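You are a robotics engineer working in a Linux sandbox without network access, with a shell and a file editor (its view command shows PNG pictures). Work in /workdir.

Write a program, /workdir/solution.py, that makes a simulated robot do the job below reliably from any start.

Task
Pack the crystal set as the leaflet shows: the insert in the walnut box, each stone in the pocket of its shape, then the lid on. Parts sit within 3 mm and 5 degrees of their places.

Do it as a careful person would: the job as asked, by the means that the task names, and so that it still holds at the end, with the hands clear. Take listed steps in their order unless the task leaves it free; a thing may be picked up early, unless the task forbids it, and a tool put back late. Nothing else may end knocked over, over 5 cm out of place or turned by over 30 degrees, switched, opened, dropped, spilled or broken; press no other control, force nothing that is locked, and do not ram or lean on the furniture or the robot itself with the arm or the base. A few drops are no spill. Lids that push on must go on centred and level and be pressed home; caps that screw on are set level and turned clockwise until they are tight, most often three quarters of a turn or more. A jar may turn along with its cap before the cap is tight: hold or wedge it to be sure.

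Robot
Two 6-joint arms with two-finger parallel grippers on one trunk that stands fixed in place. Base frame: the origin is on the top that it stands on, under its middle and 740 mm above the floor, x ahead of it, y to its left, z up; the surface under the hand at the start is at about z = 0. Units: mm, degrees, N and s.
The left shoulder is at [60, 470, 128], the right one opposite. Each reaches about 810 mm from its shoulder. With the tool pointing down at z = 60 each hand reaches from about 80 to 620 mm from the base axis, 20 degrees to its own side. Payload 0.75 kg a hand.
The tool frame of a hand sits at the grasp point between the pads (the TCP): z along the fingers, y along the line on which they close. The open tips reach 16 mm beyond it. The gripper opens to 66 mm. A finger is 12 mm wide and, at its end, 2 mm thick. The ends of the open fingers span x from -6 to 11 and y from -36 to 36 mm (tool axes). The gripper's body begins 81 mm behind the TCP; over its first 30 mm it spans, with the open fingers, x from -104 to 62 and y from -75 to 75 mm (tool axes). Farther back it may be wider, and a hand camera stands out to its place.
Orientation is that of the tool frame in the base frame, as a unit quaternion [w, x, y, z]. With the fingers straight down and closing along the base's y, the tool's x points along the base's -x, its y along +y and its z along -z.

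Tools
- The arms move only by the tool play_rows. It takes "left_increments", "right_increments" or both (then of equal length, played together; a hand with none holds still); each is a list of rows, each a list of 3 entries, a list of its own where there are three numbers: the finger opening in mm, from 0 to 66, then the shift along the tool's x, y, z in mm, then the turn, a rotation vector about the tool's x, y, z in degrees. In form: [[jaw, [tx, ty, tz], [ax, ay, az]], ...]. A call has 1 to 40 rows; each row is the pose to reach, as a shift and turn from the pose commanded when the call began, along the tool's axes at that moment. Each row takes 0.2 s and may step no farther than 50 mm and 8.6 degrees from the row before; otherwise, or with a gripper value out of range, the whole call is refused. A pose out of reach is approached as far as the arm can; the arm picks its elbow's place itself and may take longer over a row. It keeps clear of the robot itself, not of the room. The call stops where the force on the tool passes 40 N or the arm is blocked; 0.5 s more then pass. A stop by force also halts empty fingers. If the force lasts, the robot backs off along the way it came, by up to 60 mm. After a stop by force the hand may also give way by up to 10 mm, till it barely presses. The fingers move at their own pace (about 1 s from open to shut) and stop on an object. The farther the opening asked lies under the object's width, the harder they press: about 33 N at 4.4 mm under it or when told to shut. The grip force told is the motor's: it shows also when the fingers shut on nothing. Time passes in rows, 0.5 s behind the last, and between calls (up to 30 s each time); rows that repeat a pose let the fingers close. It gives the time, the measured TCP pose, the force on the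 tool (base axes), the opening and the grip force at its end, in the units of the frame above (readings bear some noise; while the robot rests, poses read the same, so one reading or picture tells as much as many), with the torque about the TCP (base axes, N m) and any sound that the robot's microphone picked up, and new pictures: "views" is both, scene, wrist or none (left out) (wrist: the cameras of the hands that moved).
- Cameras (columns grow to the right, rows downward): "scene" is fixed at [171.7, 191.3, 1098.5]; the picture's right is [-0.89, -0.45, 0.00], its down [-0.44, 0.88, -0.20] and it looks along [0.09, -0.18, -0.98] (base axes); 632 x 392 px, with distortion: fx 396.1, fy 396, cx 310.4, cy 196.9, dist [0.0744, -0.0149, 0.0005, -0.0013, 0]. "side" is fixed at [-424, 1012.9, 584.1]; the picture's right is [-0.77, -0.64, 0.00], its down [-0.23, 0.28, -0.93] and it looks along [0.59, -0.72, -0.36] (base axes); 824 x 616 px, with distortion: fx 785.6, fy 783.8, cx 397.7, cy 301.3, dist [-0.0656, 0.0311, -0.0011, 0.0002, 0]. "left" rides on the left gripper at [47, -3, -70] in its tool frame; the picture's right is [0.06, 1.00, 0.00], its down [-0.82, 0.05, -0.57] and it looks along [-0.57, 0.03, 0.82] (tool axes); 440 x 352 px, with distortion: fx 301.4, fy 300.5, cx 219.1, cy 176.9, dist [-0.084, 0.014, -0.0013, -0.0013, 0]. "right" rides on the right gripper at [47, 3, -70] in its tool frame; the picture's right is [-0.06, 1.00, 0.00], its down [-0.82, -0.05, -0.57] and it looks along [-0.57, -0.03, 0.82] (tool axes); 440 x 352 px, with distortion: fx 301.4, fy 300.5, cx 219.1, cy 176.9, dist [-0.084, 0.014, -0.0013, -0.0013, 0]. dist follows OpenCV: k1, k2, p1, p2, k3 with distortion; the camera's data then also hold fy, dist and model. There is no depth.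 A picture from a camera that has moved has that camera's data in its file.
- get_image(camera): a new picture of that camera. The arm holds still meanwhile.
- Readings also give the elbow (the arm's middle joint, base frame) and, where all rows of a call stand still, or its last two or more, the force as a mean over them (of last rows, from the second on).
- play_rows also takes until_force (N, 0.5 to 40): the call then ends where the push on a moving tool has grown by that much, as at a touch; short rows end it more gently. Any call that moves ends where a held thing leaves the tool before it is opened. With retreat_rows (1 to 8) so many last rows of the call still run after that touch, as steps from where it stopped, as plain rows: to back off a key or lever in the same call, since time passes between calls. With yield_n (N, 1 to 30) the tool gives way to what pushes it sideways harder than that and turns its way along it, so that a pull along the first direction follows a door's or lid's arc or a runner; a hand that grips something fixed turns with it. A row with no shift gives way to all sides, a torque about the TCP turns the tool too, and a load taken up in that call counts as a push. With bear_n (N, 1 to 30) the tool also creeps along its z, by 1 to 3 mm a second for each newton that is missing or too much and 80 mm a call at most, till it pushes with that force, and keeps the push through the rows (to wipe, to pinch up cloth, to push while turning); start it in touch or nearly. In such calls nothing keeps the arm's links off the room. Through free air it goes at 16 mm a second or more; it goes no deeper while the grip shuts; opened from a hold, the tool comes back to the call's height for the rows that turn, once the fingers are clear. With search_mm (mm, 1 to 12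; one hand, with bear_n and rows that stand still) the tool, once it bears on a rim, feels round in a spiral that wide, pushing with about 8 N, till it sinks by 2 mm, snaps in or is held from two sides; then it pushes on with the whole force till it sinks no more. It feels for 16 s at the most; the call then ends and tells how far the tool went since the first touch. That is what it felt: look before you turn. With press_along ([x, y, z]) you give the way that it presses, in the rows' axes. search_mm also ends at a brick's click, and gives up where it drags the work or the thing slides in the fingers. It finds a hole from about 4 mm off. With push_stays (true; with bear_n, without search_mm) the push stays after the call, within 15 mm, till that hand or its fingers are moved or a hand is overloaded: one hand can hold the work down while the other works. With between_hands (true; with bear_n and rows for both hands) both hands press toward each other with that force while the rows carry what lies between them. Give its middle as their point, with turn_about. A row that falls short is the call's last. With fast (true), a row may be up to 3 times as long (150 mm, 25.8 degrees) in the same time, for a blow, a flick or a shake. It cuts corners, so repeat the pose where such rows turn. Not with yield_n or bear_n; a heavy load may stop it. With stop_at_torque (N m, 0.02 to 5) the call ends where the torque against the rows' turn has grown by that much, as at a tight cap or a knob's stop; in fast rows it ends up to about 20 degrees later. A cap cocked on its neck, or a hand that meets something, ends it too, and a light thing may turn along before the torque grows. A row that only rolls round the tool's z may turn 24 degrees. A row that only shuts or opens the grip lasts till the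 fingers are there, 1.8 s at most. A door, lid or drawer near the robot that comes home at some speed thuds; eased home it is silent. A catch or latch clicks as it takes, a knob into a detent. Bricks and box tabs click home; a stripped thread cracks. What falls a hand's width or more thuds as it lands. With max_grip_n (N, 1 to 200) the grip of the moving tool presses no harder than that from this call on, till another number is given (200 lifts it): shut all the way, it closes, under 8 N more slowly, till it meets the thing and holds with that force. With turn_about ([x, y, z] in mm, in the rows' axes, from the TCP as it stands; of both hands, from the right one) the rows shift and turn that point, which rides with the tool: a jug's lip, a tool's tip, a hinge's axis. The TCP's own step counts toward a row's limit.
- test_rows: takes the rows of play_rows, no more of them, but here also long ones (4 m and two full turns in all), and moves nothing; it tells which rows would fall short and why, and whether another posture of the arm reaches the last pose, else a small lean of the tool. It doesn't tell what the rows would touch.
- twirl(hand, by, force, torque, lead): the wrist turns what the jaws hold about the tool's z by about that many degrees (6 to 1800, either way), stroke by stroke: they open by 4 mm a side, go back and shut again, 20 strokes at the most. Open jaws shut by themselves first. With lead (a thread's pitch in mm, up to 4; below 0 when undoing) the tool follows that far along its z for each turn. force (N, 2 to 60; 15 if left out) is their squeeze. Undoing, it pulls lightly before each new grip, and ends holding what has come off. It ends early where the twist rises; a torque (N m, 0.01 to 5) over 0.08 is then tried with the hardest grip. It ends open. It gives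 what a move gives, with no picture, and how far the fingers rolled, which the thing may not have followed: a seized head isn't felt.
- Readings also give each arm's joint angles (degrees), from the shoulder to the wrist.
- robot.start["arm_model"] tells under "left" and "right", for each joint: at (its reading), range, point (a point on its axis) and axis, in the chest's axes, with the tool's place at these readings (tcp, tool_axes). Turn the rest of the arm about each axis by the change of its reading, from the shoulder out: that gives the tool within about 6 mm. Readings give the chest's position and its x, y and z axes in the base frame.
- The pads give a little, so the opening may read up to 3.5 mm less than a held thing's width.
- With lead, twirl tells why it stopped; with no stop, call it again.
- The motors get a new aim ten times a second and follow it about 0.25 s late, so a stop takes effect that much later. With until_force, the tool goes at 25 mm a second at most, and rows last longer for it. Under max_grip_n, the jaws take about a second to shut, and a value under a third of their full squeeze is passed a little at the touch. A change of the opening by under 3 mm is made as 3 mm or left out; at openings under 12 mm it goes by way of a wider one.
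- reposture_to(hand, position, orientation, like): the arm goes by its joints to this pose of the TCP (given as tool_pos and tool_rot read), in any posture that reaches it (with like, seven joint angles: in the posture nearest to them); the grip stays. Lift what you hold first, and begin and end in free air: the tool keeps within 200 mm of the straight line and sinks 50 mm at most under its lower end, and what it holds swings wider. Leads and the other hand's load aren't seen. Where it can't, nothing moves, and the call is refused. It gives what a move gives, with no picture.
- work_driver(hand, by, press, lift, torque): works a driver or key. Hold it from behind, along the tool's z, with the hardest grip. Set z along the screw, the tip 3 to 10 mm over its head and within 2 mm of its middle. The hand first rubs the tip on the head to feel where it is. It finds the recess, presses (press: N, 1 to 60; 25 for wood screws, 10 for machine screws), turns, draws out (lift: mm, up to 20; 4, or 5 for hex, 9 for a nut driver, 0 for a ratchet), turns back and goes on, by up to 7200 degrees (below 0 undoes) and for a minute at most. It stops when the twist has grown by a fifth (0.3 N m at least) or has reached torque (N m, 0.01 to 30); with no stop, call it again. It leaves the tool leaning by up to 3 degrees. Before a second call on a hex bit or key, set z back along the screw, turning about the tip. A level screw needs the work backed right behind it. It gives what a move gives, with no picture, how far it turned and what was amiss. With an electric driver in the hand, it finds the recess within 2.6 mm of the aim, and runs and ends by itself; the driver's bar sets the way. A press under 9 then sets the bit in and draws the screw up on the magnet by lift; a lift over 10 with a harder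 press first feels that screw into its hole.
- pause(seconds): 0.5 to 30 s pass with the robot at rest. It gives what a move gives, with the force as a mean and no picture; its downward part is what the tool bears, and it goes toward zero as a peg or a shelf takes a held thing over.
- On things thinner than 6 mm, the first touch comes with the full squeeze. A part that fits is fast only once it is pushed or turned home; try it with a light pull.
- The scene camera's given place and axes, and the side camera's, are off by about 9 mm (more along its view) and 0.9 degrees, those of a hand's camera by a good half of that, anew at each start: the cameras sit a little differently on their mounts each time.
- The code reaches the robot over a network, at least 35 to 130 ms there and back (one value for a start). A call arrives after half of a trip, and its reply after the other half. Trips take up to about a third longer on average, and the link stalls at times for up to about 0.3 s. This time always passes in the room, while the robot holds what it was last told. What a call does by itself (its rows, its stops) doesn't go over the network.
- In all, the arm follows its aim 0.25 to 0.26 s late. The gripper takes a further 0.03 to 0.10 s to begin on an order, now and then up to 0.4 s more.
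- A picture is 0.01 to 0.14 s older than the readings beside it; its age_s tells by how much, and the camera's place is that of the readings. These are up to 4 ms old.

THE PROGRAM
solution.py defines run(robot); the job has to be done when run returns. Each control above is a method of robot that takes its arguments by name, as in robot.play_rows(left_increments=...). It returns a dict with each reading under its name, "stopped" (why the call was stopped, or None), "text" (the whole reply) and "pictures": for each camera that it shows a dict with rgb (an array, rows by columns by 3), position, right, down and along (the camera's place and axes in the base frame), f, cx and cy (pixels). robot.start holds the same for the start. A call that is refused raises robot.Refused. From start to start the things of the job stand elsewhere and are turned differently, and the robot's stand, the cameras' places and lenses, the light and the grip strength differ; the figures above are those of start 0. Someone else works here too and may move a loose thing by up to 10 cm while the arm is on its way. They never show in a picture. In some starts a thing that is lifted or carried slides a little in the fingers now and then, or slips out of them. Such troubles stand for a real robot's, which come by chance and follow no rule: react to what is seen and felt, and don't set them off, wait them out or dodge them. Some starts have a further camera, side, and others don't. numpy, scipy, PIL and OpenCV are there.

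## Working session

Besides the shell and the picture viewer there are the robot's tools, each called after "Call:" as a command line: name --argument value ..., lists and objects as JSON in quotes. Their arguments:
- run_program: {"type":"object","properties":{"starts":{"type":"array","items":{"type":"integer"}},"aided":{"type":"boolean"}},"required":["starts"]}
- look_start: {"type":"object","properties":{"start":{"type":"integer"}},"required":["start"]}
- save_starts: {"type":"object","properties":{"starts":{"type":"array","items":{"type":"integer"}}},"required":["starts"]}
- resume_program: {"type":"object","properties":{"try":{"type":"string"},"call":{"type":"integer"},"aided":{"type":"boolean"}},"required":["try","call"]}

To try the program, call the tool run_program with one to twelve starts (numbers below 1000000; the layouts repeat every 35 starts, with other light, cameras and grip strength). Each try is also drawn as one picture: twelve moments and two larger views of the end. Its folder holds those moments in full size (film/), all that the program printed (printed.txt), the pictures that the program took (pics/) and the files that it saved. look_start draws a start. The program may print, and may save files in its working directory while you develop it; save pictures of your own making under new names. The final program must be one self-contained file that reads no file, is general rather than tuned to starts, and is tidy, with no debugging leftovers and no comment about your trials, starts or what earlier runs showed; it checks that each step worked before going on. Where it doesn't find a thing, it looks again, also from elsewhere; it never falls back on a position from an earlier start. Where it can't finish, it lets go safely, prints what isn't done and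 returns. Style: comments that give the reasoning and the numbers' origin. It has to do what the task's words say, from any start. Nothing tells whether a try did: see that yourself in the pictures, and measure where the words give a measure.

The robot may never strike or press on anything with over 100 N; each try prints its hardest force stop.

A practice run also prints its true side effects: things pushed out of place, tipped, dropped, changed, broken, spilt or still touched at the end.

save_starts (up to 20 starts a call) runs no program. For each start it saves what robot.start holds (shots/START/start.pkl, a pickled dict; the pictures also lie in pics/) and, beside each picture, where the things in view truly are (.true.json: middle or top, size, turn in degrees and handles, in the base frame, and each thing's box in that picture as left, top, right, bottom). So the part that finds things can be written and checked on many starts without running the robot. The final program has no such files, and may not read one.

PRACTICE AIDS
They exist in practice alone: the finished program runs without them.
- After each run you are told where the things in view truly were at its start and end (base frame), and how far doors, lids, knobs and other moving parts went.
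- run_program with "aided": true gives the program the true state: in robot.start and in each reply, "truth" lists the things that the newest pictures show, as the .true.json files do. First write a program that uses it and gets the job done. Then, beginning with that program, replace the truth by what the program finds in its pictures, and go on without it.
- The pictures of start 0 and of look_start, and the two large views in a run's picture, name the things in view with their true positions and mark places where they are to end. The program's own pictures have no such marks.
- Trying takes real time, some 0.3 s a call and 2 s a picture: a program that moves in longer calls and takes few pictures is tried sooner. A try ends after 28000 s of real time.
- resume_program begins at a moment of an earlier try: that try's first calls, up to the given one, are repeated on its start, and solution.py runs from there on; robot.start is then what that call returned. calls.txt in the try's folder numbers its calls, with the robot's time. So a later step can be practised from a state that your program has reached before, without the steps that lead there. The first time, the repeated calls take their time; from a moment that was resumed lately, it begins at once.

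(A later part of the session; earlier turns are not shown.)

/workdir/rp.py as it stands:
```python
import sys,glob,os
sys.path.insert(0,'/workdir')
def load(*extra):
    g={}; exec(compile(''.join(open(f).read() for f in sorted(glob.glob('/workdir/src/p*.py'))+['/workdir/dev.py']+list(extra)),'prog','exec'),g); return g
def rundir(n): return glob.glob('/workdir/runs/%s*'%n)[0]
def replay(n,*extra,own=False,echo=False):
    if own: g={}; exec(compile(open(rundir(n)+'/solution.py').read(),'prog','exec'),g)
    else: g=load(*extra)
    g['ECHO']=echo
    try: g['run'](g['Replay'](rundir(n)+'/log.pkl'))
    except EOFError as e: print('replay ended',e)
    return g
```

```bash
cd /workdir && ls && wc -l src/*.py dev.py rp.py
```

```text
b1.py
b2.py
b3.py
b4.py
b5.py
b6.py
b7.py
b8.py
chk.py
dev.py
e1.py
e2.py
e3.py
ed.py
explib.py
f1.py
f2.py
f3.py
f4.py
fake.py
fp.py
j1.py
j2.py
j3.py
l1.py
mk.sh
mont.py
nt.sh
off.py
pics
rp.py
runs
shots
sl.py
sm.py
solution.py
src
src_old1
src_old2
start0
tmp
tr.py
v1.py
v2.py
v3.py
v4.py
v5.py
v6.py
vis.py
vis2.py
x1.py
x2.py
x3.py
x4.py
xlib.py
  159 src/p1_geometry.py
  195 src/p2_parts.py
  188 src/p3_vision.py
   88 src/p4_belief.py
  167 src/p5_arm.py
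  197 src/p6_scene.py
  155 src/p7_search.py
  284 src/p8_handling.py
   94 src/p9_job.py
   78 dev.py
   12 rp.py
 1617 total
```

```bash
cd /workdir && cat src/p1_geometry.py src/p2_parts.py
```

```text
"""Pack the crystal set: the insert into the box, each stone into its pocket, the lid on.

The pockets and the box leave only about 1 mm of play, while the arms' readings are off by
several millimetres and degrees. So every picture of a hand's camera is matched against edge
models of the parts and of the fingers, and one Kalman filter learns from these matches both
where the parts are and how the arms and cameras are off. Units are mm, degrees and N.
"""
import cv2
import numpy as np
from numpy.linalg import inv, norm, solve

# ---------------------------------------------------------------------------- geometry


def unit(vectors):
    return vectors / norm(vectors, axis=-1, keepdims=True)


def turn(vector):
    """Rotation matrix of a rotation vector in degrees."""
    return cv2.Rodrigues(np.radians(np.asarray(vector, float)))[0]


def turn_vector(rotation):
    """Rotation vector in degrees; the skew part keeps its precision for tiny turns."""
    skew = (rotation - rotation.T)[[2, 0, 1], [1, 2, 0]] / 2
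    cosine = (np.trace(rotation) - 1) / 2
    if cosine < -0.9:
        return np.degrees(cv2.Rodrigues(rotation)[0].ravel())
    return np.degrees(skew / np.sinc(np.arctan2(norm(skew), cosine) / np.pi))


def pose(position=(0, 0, 0), rotation=np.eye(3)):
    matrix = np.eye(4)
    matrix[:3, :3], matrix[:3, 3] = rotation, position
    return matrix


def shift(x=0.0, y=0.0, z=0.0):
    return pose((x, y, z))


def spin(x=0.0, y=0.0, z=0.0):
    return pose(rotation=turn((x, y, z)))


def twist(step):
    """Pose of a shift and a rotation vector, six numbers in all."""
    return pose(step[:3], turn(step[3:]))


def untwist(matrix):
    return np.r_[matrix[:3, 3], turn_vector(matrix[:3, :3])]


def level(x, y, z, yaw):
    """Pose of something that stands upright."""
    return shift(x, y, z) @ spin(z=yaw)


def heading(matrix):
    return np.degrees(np.arctan2(matrix[1, 0] - matrix[0, 1], matrix[0, 0] + matrix[1, 1]))


def tilt(matrix):
    return np.degrees(np.arccos(np.clip(matrix[2, 2], -1, 1)))


def upright(matrix):
    return level(*matrix[:3, 3], heading(matrix))


def wrap(angle, period=360):
    return (angle + period / 2) % period - period / 2


def apply(matrix, points):
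    return np.asarray(points, float) @ matrix[:3, :3].T + matrix[:3, 3]


def nearest_rotation(matrix):
    left, _, right = np.linalg.svd(matrix)
    return left @ right


def at_height(outline, z):
    return np.c_[outline, np.full(len(outline), float(z))]


def rectangle(length, width):
    return np.array([[-1, -1], [1, -1], [1, 1], [-1, 1]]) * [length / 2, width / 2]


def regular(corners, *radii):
    """Polygon round the origin, with a corner on +x; the radii take turns."""
    angles = np.arange(corners) * 2 * np.pi / corners
    return np.c_[np.cos(angles), np.sin(angles)] * np.resize(radii, corners)[:, None]


def mirrored(half):
    """Whole outline from its x >= 0 half, which is listed from bottom to top."""
    return np.array(half + [(-x, y) for x, y in half[::-1] if x > 0], float)


def gap(first, second):
    """Distance between the convex hulls of two sets of points in a plane; below 0 they overlap."""
    ways = regular(48, 1).T
    return ((second[:, :2] @ ways).min(0) - (first[:, :2] @ ways).max(0)).max()


def widened(outline, margin):
    """Anticlockwise outline with every side moved outward by the margin."""
    sides = np.roll(outline, -1, 0) - outline
    after = sides[:, ::-1] * [1, -1] / norm(sides, axis=1)[:, None]
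    before = np.roll(after, 1, 0)
    return outline + margin * (before + after) / (1 + (before * after).sum(1))[:, None]


# ---------------------------------------------------------------------------- the arms

# Link lengths are the distances between the joint axes in robot.start["arm_model"].
SHOULDER = {"left": np.array([60.0, 470, 128]), "right": np.array([60.0, -470, 128])}
UPPER_ARM, FOREARM, HAND = np.array([59.5, 0, 300]), 300.0, 199.8
FINGERS_DOWN = spin(y=180)


def forward(side, joints):
    """Tool pose for waist, shoulder, elbow, forearm roll, wrist pitch and hand roll."""
    upper = turn((0, 0, joints[0])) @ turn((0, joints[1], 0))
    fore = upper @ turn((0, joints[2], 0))
    hand = fore @ turn((0, 0, joints[3])) @ turn((0, joints[4], 0)) @ turn((0, 0, joints[5]))
    return pose(SHOULDER[side] + upper @ UPPER_ARM + FOREARM * fore[:, 2] + HAND * hand[:, 2], hand)


def inverse(side, tool):
    """Joints (elbow up) for a tool pose; out of reach they are those of the stretched arm."""
    wrist = tool[:3, 3] - HAND * tool[:3, 2] - SHOULDER[side]
    upper, crank = norm(UPPER_ARM), np.arctan2(UPPER_ARM[0], UPPER_ARM[2])
    bend = np.arccos(np.clip((wrist @ wrist - upper ** 2 - FOREARM ** 2) / (2 * upper * FOREARM), -1, 1))
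    lean = np.arctan2(norm(wrist[:2]), wrist[2]) - np.arctan2(FOREARM * np.sin(bend), upper + FOREARM * np.cos(bend))
    arm = np.degrees([np.arctan2(wrist[1], wrist[0]), lean - crank, bend + crank])
    rest = (turn((0, 0, arm[0])) @ turn((0, arm[1] + arm[2], 0))).T @ tool[:3, :3]
    return np.r_[arm, np.degrees([np.arctan2(rest[1, 2], rest[0, 2]), np.arccos(np.clip(rest[2, 2], -1, 1)),
                                  np.arctan2(rest[2, 1], -rest[2, 0])])]


def reachable(side, tool):
    """Inside the joint ranges with a margin, and away from the stretched elbow and wrist."""
    joints = inverse(side, tool)
    return bool(np.all(joints > [-120, -60, 36, -70, 20, -166]) and np.all(joints < [120, 62, 165, 70, 118, 166]))


def camera_mount(side):
    """The hand camera's place in the tool frame, as the robot's description gives it."""
    sign = 1 if side == "left" else -1
    right, along = np.array([0.06 * sign, 0.998, 0]), np.array([-0.574, 0.034 * sign, 0.818])
    return pose((47, -3 * sign, -70), nearest_rotation(np.c_[right, np.cross(along, right), along]))


# ---------------------------------------------------------------------------- the parts
# Sizes were measured on the set by fitting these outlines to many pictures. A part's frame has
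# its origin in the middle of its underside, x along its length and z up.

BOX_SIZE, BOX_INSIDE, BOX_FLOOR = (296.0, 58.0, 20.0), (286.4, 48.4), 6.0
CRADLE_SIZE, CRADLE_INSIDE = (334.6, 88.6, 8.9), (299.6, 61.6)
INSERT_SIZE, POCKET_PITCH, POCKET_DEPTH, POCKET_PLAY = (284.5, 46.6, 22.0), 40.0, 9.0, 1.0
LID_SIZE, LABEL_SIZE, LABEL_DOTS = (296.0, 58.0, 34.0), (150.5, 36.3), (31.6, -9.5)
TRAY_FLOOR = 4.0
TABLE_COLOUR = np.array([190.0, 172.0, 130.0])      # the pictures are balanced to this

# In the leaflet's order, which is also that of the pockets along the insert's x. Each entry:
# pocket outline, height of the straight sides, whole height, colour of the top, the angle after
# which the shape repeats, and where flat pads hold it still: the directions of the line between
# them, and that line's y.
STONES = {
    "cube": (rectangle(23.07, 23.07), 21, 21, (205, 100, 82), 90, (0, 90), 0),
    "drop": (mirrored([(0, -14.15), (7.08, -11.89), (11.44, -6.32), (11.58, 0.07), (7.98, 7.43), (1.7, 15.96)]),
             21, 21, (238, 152, 85), 360, (0,), -3),
    "star": (regular(12, 17.39, 10.5), 21, 21, (245, 222, 110), 60, (0, 60, 120), 0),
    "heart": (mirrored([(0, -15.36), (7.73, -8.76), (13.46, -1.48), (15.09, 5.13), (12.21, 11.32), (6.4, 13.09), (0, 9.3)]),
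              21, 21, (135, 208, 140), 360, (0,), 4.5),
    "oval": (mirrored([(2.48, -17.11), (6.78, -13.56), (9.57, -7.49), (10.58, 0), (9.57, 7.49), (6.78, 13.56), (2.48, 17.11)]),
             21, 21, (140, 228, 215), 180, (0,), 0),
    "diamond": (regular(4, 13.27, 18.76), 21, 21, (95, 120, 210), 180, (35.3, 144.7), 0),
    "amethyst": (regular(6, 13.68), 15.7, 28, (148, 105, 192), 60, (30, 90, 150), 0),
}

# A sample of a model's edge: its point, the edge's direction, the normal of the upright face
# that it bounds, and the mix of red, green and blue that rises along that normal, once for when
# the face is turned to the camera and once for when it is turned away.
EDGE = np.dtype([(name, float, 3) for name in ("at", "along", "normal", "facing", "averted")])
LIGHTER, DARKER, HIDDEN = np.full(3, 1 / 3), np.full(3, -1 / 3), np.zeros(3)


def spaced(start, end, step):
    """Points along an edge; its corners are left out, being blurred."""
    length = norm(end - start)
    count = max(1, round((length - 1.4) / step))
    return start + np.outer(0.7 + (np.arange(count) + 0.5) * (length - 1.4) / count, unit(end - start))


def rim(outline, z, facing, averted, step, hollow=False):
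    """Edge samples round an anticlockwise outline."""
    corners, samples = at_height(outline, z), []
    for start, end in zip(corners, np.roll(corners, -1, 0)):
        along = unit(end - start)
        normal = np.cross(along, (0, 0, -1 if hollow else 1))
        samples += [(point, along, normal, facing, averted) for point in spaced(start, end, step)]
    return np.array(samples, EDGE)


def prism(outline, height):
    return np.vstack([at_height(outline, 0), at_height(outline, height)])


class Part:
    """A rigid thing: its shape, its edges and the estimate of its pose.

    The pose is kept relative to its holder, which is an arm, another part or None for the table.
    """

    def __init__(self, name, outline, height, edges):
        self.name, self.outline, self.height, self.edges = name, outline, height, edges
        self.top = height                                   # where its upright sides end
        self.crown = edges                                  # the edges that show when it is packed
        self.corners = prism(outline, height)
        self.belief = self.index = self.base = self.holder = self.home = self.glimpse = None
        self.host = self                                    # where it belongs, if anywhere
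        self.packed, self.in_sight, self.depth_error = False, False, 0.0

    def join(self, belief):
        self.belief, self.index = belief, belief.add(np.zeros(6))
        return self

    def belongs(self, host, place, depth, period=360):
        """Its place in the packed set, how deep it sinks into it, and after what turn it fits again."""
        self.host, self.place, self.depth, self.period = host, place, depth, period
        return self

    def put(self, base, spread, holder=None):
        """Starts a new estimate."""
        self.base, self.holder = base, holder
        self.belief.reset(self.index, spread)

    @property
    def unknowns(self):
        return np.r_[self.index, self.holder.unknowns] if self.holder else self.index

    def local(self, state=None):
        return self.base @ twist((self.belief.mean if state is None else state)[self.index])

    def pose(self, state=None):
        return self.holder.pose(state) @ self.local(state) if self.holder else self.local(state)

    def body(self):
        return apply(self.pose(), self.corners)

    def width(self, grip):
        """Width between the pads of a hand that has this pose in the part's frame."""
        return np.ptp(self.corners @ grip[:3, 1])


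def make_cradle():
    """The light frame that is nailed to the table round the box: the one thing that cannot move."""
    outline, top = rectangle(*CRADLE_SIZE[:2]), CRADLE_SIZE[2]
    return Part("cradle", outline, top, np.concatenate([
        rim(rectangle(*CRADLE_INSIDE), top, LIGHTER, HIDDEN, 4), rim(outline, top, DARKER, DARKER, 4)]))


def make_box():
    outline, top = rectangle(*BOX_SIZE[:2]), BOX_SIZE[2]
    return Part("box", outline, top, np.concatenate([
        rim(outline, top, DARKER, LIGHTER, 4), rim(rectangle(*BOX_INSIDE), top, DARKER, DARKER, 4, hollow=True)]))


def pocket_place(number):
    """Pose, in the insert's frame, of a stone that sits in its pocket."""
    return shift(POCKET_PITCH * (number - (len(STONES) - 1) / 2), 0, INSERT_SIZE[2] - POCKET_DEPTH)


def make_insert():
    """Blue less some red lifts the grey insert above table, cradle and walnut alike."""
    outline, top = rectangle(*INSERT_SIZE[:2]), INSERT_SIZE[2]
    pockets = [rim(entry[0] + pocket_place(number)[:2, 3], top, DARKER, DARKER, 2, hollow=True)
               for number, entry in enumerate(STONES.values())]
    return Part("insert", outline, top, np.concatenate([rim(outline, top, DARKER, (0.5, 0, -1.5), 3)] + pockets))


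def make_lid():
    """Walnut is redder than table, cradle and tray; set on the box, the lid shows no lower edge."""
    outline, top, paler = rectangle(*LID_SIZE[:2]), LID_SIZE[2], (-0.6, 0.6, 0.6)
    crown = np.concatenate([rim(outline, top, DARKER, paler, 4), rim(rectangle(*LABEL_SIZE), top, DARKER, DARKER, 2)])
    lid = Part("lid", outline, top, np.concatenate([crown, rim(outline, 0, paler, HIDDEN, 4)]))
    lid.crown = crown
    return lid


class Stone(Part):
    """A stone's own hue sets it off from all else; in the open its top is lighter than its sides."""

    def __init__(self, name):
        pocket, shoulder, height, colour, _, self.grip_lines, self.grip_y = STONES[name]
        outline, hue = widened(pocket, -POCKET_PLAY), colour - np.mean(colour)
        self.hue, self.pointed = hue / norm(hue), height > shoulder
        bevel = 0.0 if self.pointed else 0.3
        inset = widened(outline, -bevel / 2)
        crown = np.concatenate([rim(inset, shoulder - bevel, HIDDEN, -self.hue, 1),
                                rim(widened(inset, -bevel), shoulder - bevel, DARKER, HIDDEN, 1)])
        super().__init__(name, outline, height, np.concatenate([crown, rim(inset, bevel, -self.hue, HIDDEN, 1.2)]))
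        self.crown, self.top, self.corners = crown, shoulder, np.vstack([prism(outline, shoulder), [0, 0, height]])
        # A tenth of a millimetre of blur on an outline this small passes for 1 % of its distance.
        self.depth_error = 0.01

        low, high, apex = at_height(inset, bevel), at_height(inset, shoulder - bevel), np.array([0, 0, height - bevel])
        along = np.roll(low, -1, 0) - low
        sides, roofs = unit(np.cross(along, (0, 0, 1))), unit(np.cross(along, apex - high))
        creases = []                                        # each with its ends and the normals of its two faces
        for i in range(len(low)):
            creases += [(low[i], low[i] + along[i], (0, 0, -1), sides[i]), (high[i], high[i] + along[i], sides[i], roofs[i])]
            if np.cross(along[i - 1], along[i])[2] > 0:
                creases += [(low[i], high[i], sides[i - 1], sides[i]), (high[i], apex, roofs[i - 1], roofs[i])]
        samples = [((point, unit(end - start), unit(first + second), -self.hue, -self.hue), (first, second))
                   for start, end, first, second in creases for point in spaced(start, end, 1.2)]
        self.creases, self.faces = np.array([sample for sample, _ in samples], EDGE), np.array([faces for _, faces in samples])

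    def silhouette(self, eye):
        """The edges between a face that an eye in the stone's frame sees and one that it does not."""
        return self.creases[(np.einsum("nfi,ni->nf", self.faces, eye - self.creases["at"]) > 0).sum(1) == 1]


# Corners of a finger's silhouette in the tool frame (y counted from its pad), triangulated from
# pictures at several openings: back of the finger, the tip's three corners, the inner edge's root.
FINGER = np.array([(13.9, 13.9, -12), (8.2, 1.7, 16.1), (8.2, 0, 16.1), (-1.7, -0.1, 16.1), (-22.3, 5.7, -40)])
FINGER_TIP, FINGER_MIDDLE = 16.1, 2.5


def finger_ends(opening):
    """The last 14 mm of each finger, which is what comes down between the stones."""
    end = np.vstack([FINGER[1:4], (-1.7, 1.7, 16.1), (11, 7.8, 2), (11, 0, 2), (-7, 4, 2), (-7, 0, 2)])
    return [(end + [0, opening / 2, 0]) * [1, sign, 1] for sign in (1, -1)]


def finger_edges(opening):
    samples = []
    for sign in (1, -1):
        corners = (FINGER + [0, opening / 2, 0]) * [1, sign, 1]
        for first, shares in ((0, np.linspace(0, 0.95, 20)), (2, np.linspace(0.15, 0.85, 10)), (3, np.linspace(0.04, 1, 30))):
            side = corners[first + 1] - corners[first]
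            outward = np.cross(corners[first] - [47, 0, -70], side) * sign
            samples += [(corners[first] + share * side, side / norm(side), outward / norm(outward), LIGHTER, LIGHTER)
                        for share in shares]
    return np.array(samples, EDGE)
```

```bash
cd /workdir && cat src/p3_vision.py src/p4_belief.py
```

```text
# ---------------------------------------------------------------------------- pictures


class View:
    """A hand camera's picture, with the joints and the opening at which it was taken."""

    def __init__(self, picture, arm):
        self.arm, self.joints, self.opening = arm, arm.joints, arm.opening
        self.raw = cv2.GaussianBlur(picture["rgb"].astype(np.float32), (0, 0), 0.6)
        self.size = np.array(self.raw.shape[1::-1])
        self.focal = np.array([picture["f"], picture.get("fy", picture["f"])])
        self.centre = np.array([picture["cx"], picture["cy"]])
        self.lens = picture.get("dist", np.zeros(5))
        self.camera = None
        self.free = np.ones(self.raw.shape[:2], np.uint8)

    @property
    def rgb(self):
        return self.raw * self.arm.balance.astype(np.float32)

    def pixels(self, points):
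        """Projects points in the camera's frame, with OpenCV's lens model."""
        x, y = np.moveaxis(np.clip(points[..., :2] / np.maximum(points[..., 2:], 1), -1.6, 1.6), -1, 0)
        k1, k2, p1, p2, k3 = self.lens
        r2 = x * x + y * y
        radial = 1 + r2 * (k1 + r2 * (k2 + r2 * k3))
        return self.centre + self.focal * np.stack([x * radial + 2 * p1 * x * y + p2 * (r2 + 2 * x * x),
                                                    y * radial + p1 * (r2 + 2 * y * y) + 2 * p2 * x * y], -1)

    def cover(self, free, points, margin=3):
        """Clears in a mask the convex silhouette of points given in the camera's frame."""
        # The body is cut off just before the camera and round the picture, where the lens model ends.
        front, back = points[points[:, 2] > 5][:, None], points[points[:, 2] <= 5]
        cuts = front + (back - front) * (front[..., 2:] - 5) / (front[..., 2:] - back[:, 2:])
        points = np.vstack([front[:, 0], cuts.reshape(-1, 3)])
        if len(points) > 2:
            hull = cv2.convexHull((points[:, :2] / points[:, 2:]).astype(np.float32))
            area, hull = cv2.intersectConvexConvex(hull, rectangle(1.9, 1.6).astype(np.float32))
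            if area > 0:
                border = np.linspace(hull[:, 0], np.roll(hull[:, 0], -1, 0), 6, axis=1).reshape(-1, 2)
                border = [self.pixels(at_height(100 * border, 100)).round().astype(np.int32)]
                cv2.fillPoly(free, border, 0)
                cv2.polylines(free, border, True, 0, 2 * margin + 1)

    def hide_fingers(self, mount):
        """Each finger is a wedge on a wide root that fills the picture's lower corner."""
        wedge = np.vstack([FINGER[:4], np.linspace(FINGER[3], (-27.8, 7.2, -55), 6)])
        root = np.array([(15, 13, -12), (15, 45, -12), (15, 80, -12), (-22, 80, -50), (-22, 8, -50)])
        for sign in (1, -1):
            for piece in (wedge, root):
                self.cover(self.free, apply(inv(mount), (piece + [0, self.opening / 2, 0]) * [1, sign, 1]))

    def sample(self, image, pixels, method=cv2.INTER_LINEAR):
        pixels = pixels.astype(np.float32)
        return cv2.remap(image, pixels[..., 0], pixels[..., 1], method, borderMode=cv2.BORDER_CONSTANT)

    def is_free(self, free, pixels):
        inside = np.all((pixels > 2) & (pixels < self.size - 3), -1)
        spot = np.clip(pixels.round().astype(int), 0, self.size - 1)
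        return inside & (free[spot[..., 1], spot[..., 0]] > 0)

    def coverage(self, place, part):
        """How well the picture shows a part at this place: the share in view, over its distance."""
        points = apply(inv(self.camera) @ place, part.edges["at"])
        return (self.is_free(self.free, self.pixels(points)) & (points[:, 2] > 20)).mean() ** 3 / norm(points.mean(0))


class EdgeSearch:
    """Looks across each visible sample of a model for the picture's edge of the right contrast."""

    def __init__(self, view, image, free, edges, placed, reach):
        sight = inv(placed)[:3, 3] - edges["at"]
        facing = (sight * edges["normal"]).sum(1) / norm(sight, axis=1)
        contrast = np.where(facing[:, None] > 0, edges["facing"], edges["averted"])
        # A face seen at a grazing angle is too thin to tell its two edges apart.
        opposed = (edges["facing"] * edges["averted"]).sum(1) < -0.01
        grazing = (facing > -0.15 * opposed) & (facing < 0.08) & (edges["facing"] != edges["averted"]).any(1)
        points = apply(placed, edges["at"])
        seen = contrast.any(1) & ~grazing & (points[:, 2] > 20) & view.is_free(free, view.pixels(points))
        edges, contrast, points = edges[seen], contrast[seen], points[seen]
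        self.edges, self.count = edges, len(edges)
        self.slopes, self.offsets, self.weights = np.zeros((0, 6)), np.zeros(0), np.zeros(0)
        if not self.count:
            return
        self.pixels = view.pixels(points)
        flow = np.stack([view.pixels(points + 0.01 * axis) - self.pixels for axis in placed[:3, :3].T], -1) / 0.01
        tangent = np.einsum("nij,nj->ni", flow, edges["along"])
        tangent /= norm(tangent, axis=1)[:, None] + 1e-9
        across = tangent[:, ::-1] * [-1, 1]
        across *= np.sign(np.einsum("ni,nij,nj->n", across, flow, edges["normal"]))[:, None]
        pull = np.einsum("ni,nij->nj", across, flow)
        self.across, self.slopes = across, np.c_[pull, np.radians(np.cross(edges["at"], pull))]

        steps = np.arange(-reach - 1, reach + 1.1, 0.5)
        line = self.pixels[:, None] + steps[:, None] * across[:, None]
        profile = sum(view.sample(image, line + side * tangent[:, None], cv2.INTER_CUBIC) for side in (-0.7, 0, 0.7)) / 3
        rise = np.einsum("nsc,nc->ns", profile[:, 2:] - profile[:, :-2], contrast)
        before, middle, after = rise[:, :-2], rise[:, 1:-1], rise[:, 2:]
        peaks = (middle >= before) & (middle > after) & view.is_free(free, line[:, 2:-2])
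        best = (np.where(peaks, middle, 0) * np.exp(-0.5 * (steps[2:-2] / reach) ** 2)).argmax(1)
        pick = np.arange(self.count), best
        bulge = np.minimum(before[pick] - 2 * middle[pick] + after[pick], -1e-6)
        self.offsets = steps[2:-2][best] + np.clip(0.25 * (before[pick] - after[pick]) / bulge, -0.5, 0.5)
        # The cameras' grain gives rises of about 2 levels a pixel; from 10 on an edge is sharp.
        self.weights = np.where(peaks[pick], np.clip((middle[pick] - 2) / 8, 0, 1), 0)

    def matched(self, step):
        """Which samples have an edge within a pixel of where this step puts them."""
        return (self.weights > 0) & (abs(self.offsets - self.slopes @ step) < 1)


class Plan:
    """Pictures merged into a map of one horizontal plane, in the axes of a given frame."""

    def __init__(self, views, frame, half_size, cell):
        self.frame, self.cell = frame, cell
        self.xs, self.ys = (np.arange(-half, half + cell / 2, cell) for half in half_size)
        grid = np.stack([*np.meshgrid(self.xs, self.ys), np.zeros((len(self.ys), len(self.xs)))], -1)
        total, weight = 0, 0
        for view in views:
            points = apply(inv(view.camera) @ frame, grid)
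            pixels = view.pixels(points)
            # The nearest picture counts most, as it is the sharpest.
            share = (view.is_free(view.free, pixels) & (points[..., 2] > 20)) * (300 / norm(points, axis=-1)) ** 6
            total, weight = total + view.sample(view.rgb, pixels) * share[..., None], weight + share
        self.seen = weight > 0
        self.rgb = (total / np.maximum(weight, 1e-12)[..., None]).astype(np.float32)

    def matches(self, likeness, regions, yaws, count=1, apart=60):
        """Best places of a pattern, as (score, pose), the best first.

        likeness runs from 0 to 1. A region is (outline, hole or None, weight); the score sums
        weight times its mean likeness, taken from -1 to 1, with 0 where nothing was seen.
        """
        evidence = ((2 * likeness - 1) * self.seen).astype(np.float32)
        radius = int(max(norm(outline, axis=1).max() for outline, _, _ in regions) / self.cell) + 2
        best, best_yaw = np.full(evidence.shape, -np.inf, np.float32), np.zeros(evidence.shape)
        for yaw in yaws:
            kernel = 0
            for outline, hole, weight in regions:
                mask = np.zeros((2 * radius + 1,) * 2, np.uint8)
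                for polygon, value in ((outline, 255), (hole, 0)):
                    if polygon is not None:
                        corners = (polygon @ turn((0, 0, yaw))[:2, :2].T / self.cell + radius) * 16
                        cv2.fillPoly(mask, [corners.round().astype(np.int32)], value, cv2.LINE_AA, 4)
                kernel = kernel + mask * np.float32(weight / mask.sum())
            score = cv2.filter2D(evidence, -1, kernel, borderType=cv2.BORDER_CONSTANT)
            best_yaw[score > best] = yaw
            best = np.maximum(best, score)
        found = []
        for _ in range(count):
            row, column = np.unravel_index(best.argmax(), best.shape)
            found.append((best[row, column], self.frame @ level(self.xs[column], self.ys[row], 0, best_yaw[row, column])))
            cv2.circle(best, (int(column), int(row)), int(apart / self.cell), -9, -1)
        return found


def ramp(value, low, high):
    return np.clip((value - low) / (high - low), 0, 1)


def walnut_likeness(rgb):
    """Walnut is dark and redder than green; the table is light, tray and robot are grey."""
    red, green, _ = np.moveaxis(rgb + 1, -1, 0)
    return ramp(green / TABLE_COLOUR[1], 0.8, 0.66) * ramp(red / green, 1.06, 1.16)


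def grey_likeness(rgb):
    """The insert has no tint, unlike the table, and is far lighter than tray and robot."""
    red, green, blue = np.moveaxis(rgb + 1, -1, 0)
    return ramp(blue / red, 0.76, 0.86) * ramp(blue / red, 1.3, 1.15) * ramp(green / TABLE_COLOUR[1], 0.36, 0.5)


def hue_likeness(rgb, stone):
    """Red, orange and yellow lie only 25 degrees apart; the other hues have more room."""
    chroma = rgb - rgb.mean(-1, keepdims=True)
    error = np.degrees(np.arccos(np.clip(chroma @ stone.hue / (norm(chroma, axis=-1) + 1e-6), -1, 1)))
    leeway = 20 if stone.hue[0] > 0.4 else 30
    return ramp(error, leeway, 0.6 * leeway)


def stone_likeness(plan, stone):
    """The stone's hue, and clearly more of it than in the 70 mm of ground round about."""
    strength = plan.rgb @ stone.hue
    ground = cv2.medianBlur(np.clip(np.where(plan.seen, strength, 40), 0, 255).astype(np.uint8), int(35 / plan.cell) * 2 + 1)
    return hue_likeness(plan.rgb, stone) * ramp(strength - ground, 12, 28)


# ---------------------------------------------------------------------------- the estimate


class Belief:
    """One extended Kalman filter over the arms' errors and the parts' poses."""

    def __init__(self):
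        self.mean, self.cov = np.zeros(0), np.zeros((0, 0))

    def add(self, spread):
        """Appends unknowns that are zero give or take the spread; returns their indices."""
        index = len(self.mean) + np.arange(len(spread))
        self.mean, self.cov = np.pad(self.mean, (0, len(spread))), np.pad(self.cov, (0, len(spread)))
        self.reset(index, spread)
        return index

    def reset(self, index, spread):
        self.mean[index], self.cov[index, :], self.cov[:, index] = 0, 0, 0
        self.loosen(index, spread)

    def loosen(self, index, spread):
        self.cov[index, index] += np.square(spread)

    def fade(self, index, spread, keep):
        """Lets an error of the given spread keep only a share of its value, and renews the rest."""
        self.mean[index] *= keep
        self.cov[index, :] *= keep
        self.cov[:, index] *= keep
        self.loosen(index, np.array(spread) * np.sqrt(1 - keep ** 2))

    def match(self, view, image, free, edges, predict, index, reaches, guess=None, depth_error=0.0):
        """Fits a model to a picture without changing the belief yet.

        predict gives the model's pose in the camera's frame for a state, and index lists the
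        unknowns that it depends on. The search starts at the guessed pose, if there is one,
        and narrows over reaches, in pixels. depth_error is the share of the distance that the
        model's apparent size leaves in doubt.
        """
        # What blur and the model's own errors leave unknown however many samples agree.
        floor = np.diag(np.square([0.08, 0.08, 0.15, 0.05, 0.05, 0.03]))
        state = self.mean.copy()
        sight = depth_error * inv(predict(state))[:3, 3]
        floor[:3, :3] += np.outer(sight, sight)
        slack = np.zeros(6) if guess is None else untwist(inv(predict(state)) @ guess)
        for reach in reaches:
            placed = predict(state)
            back, slopes = inv(placed), np.zeros((6, len(state)))
            for unknown in index:
                nudged = state.copy()
                nudged[unknown] += 0.01
                slopes[:, unknown] = untwist(back @ predict(nudged)) / 0.01
            search = EdgeSearch(view, image, free, edges, placed @ twist(slack), reach)
            link = self.cov @ slopes.T
            spread = slopes @ link + floor
            expected, step = slopes @ (self.mean - state) - slack, np.zeros(6)
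            for tolerance in np.maximum(reach * 0.6 ** np.arange(6), 0.5):
                misses = (search.offsets - search.slopes @ step) / tolerance
                # A sample is good to 0.6 px; those that miss by more than the tolerance drop out.
                weights = search.weights / (1 + misses ** 2) ** 2 / 0.6 ** 2
                knowledge = search.slopes.T @ (weights[:, None] * search.slopes)
                gain = inv(np.eye(6) + knowledge @ spread)
                pull = gain @ (search.slopes.T @ (weights * search.offsets) - knowledge @ expected)
                step = expected + spread @ pull
            state, slack = self.mean + link @ pull, floor @ pull
        shrink = link @ gain @ knowledge @ link.T
        return Match(search, search.matched(step), predict(state) @ twist(slack), state, self.cov - (shrink + shrink.T) / 2, pull, spread)

    def accept(self, match):
        self.mean, self.cov = match.mean, match.cov


class Match:
    """A fit, and the measures by which it is judged."""

    def __init__(self, search, matched, placed, mean, cov, pull, spread):
        self.search, self.matched, self.placed, self.mean, self.cov = search, matched, placed, mean, cov
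        self.count = int(matched.sum())
        self.share = self.count / max(search.count, 1)
        self.surprise = np.sqrt(pull @ spread @ pull)       # how many sigmas it moves the belief
        # The share of agreement in the worst direction: a long part that has slid along its
        # length still matches on most of its outline, but not at its ends.
        agreed, visible = (rows.T @ rows + inv(spread) for rows in (search.slopes[matched], search.slopes))
        self.support = np.linalg.eigvals(solve(visible, agreed)).real.min()

    def merit(self):
        return self.count * (1 + self.support)
```

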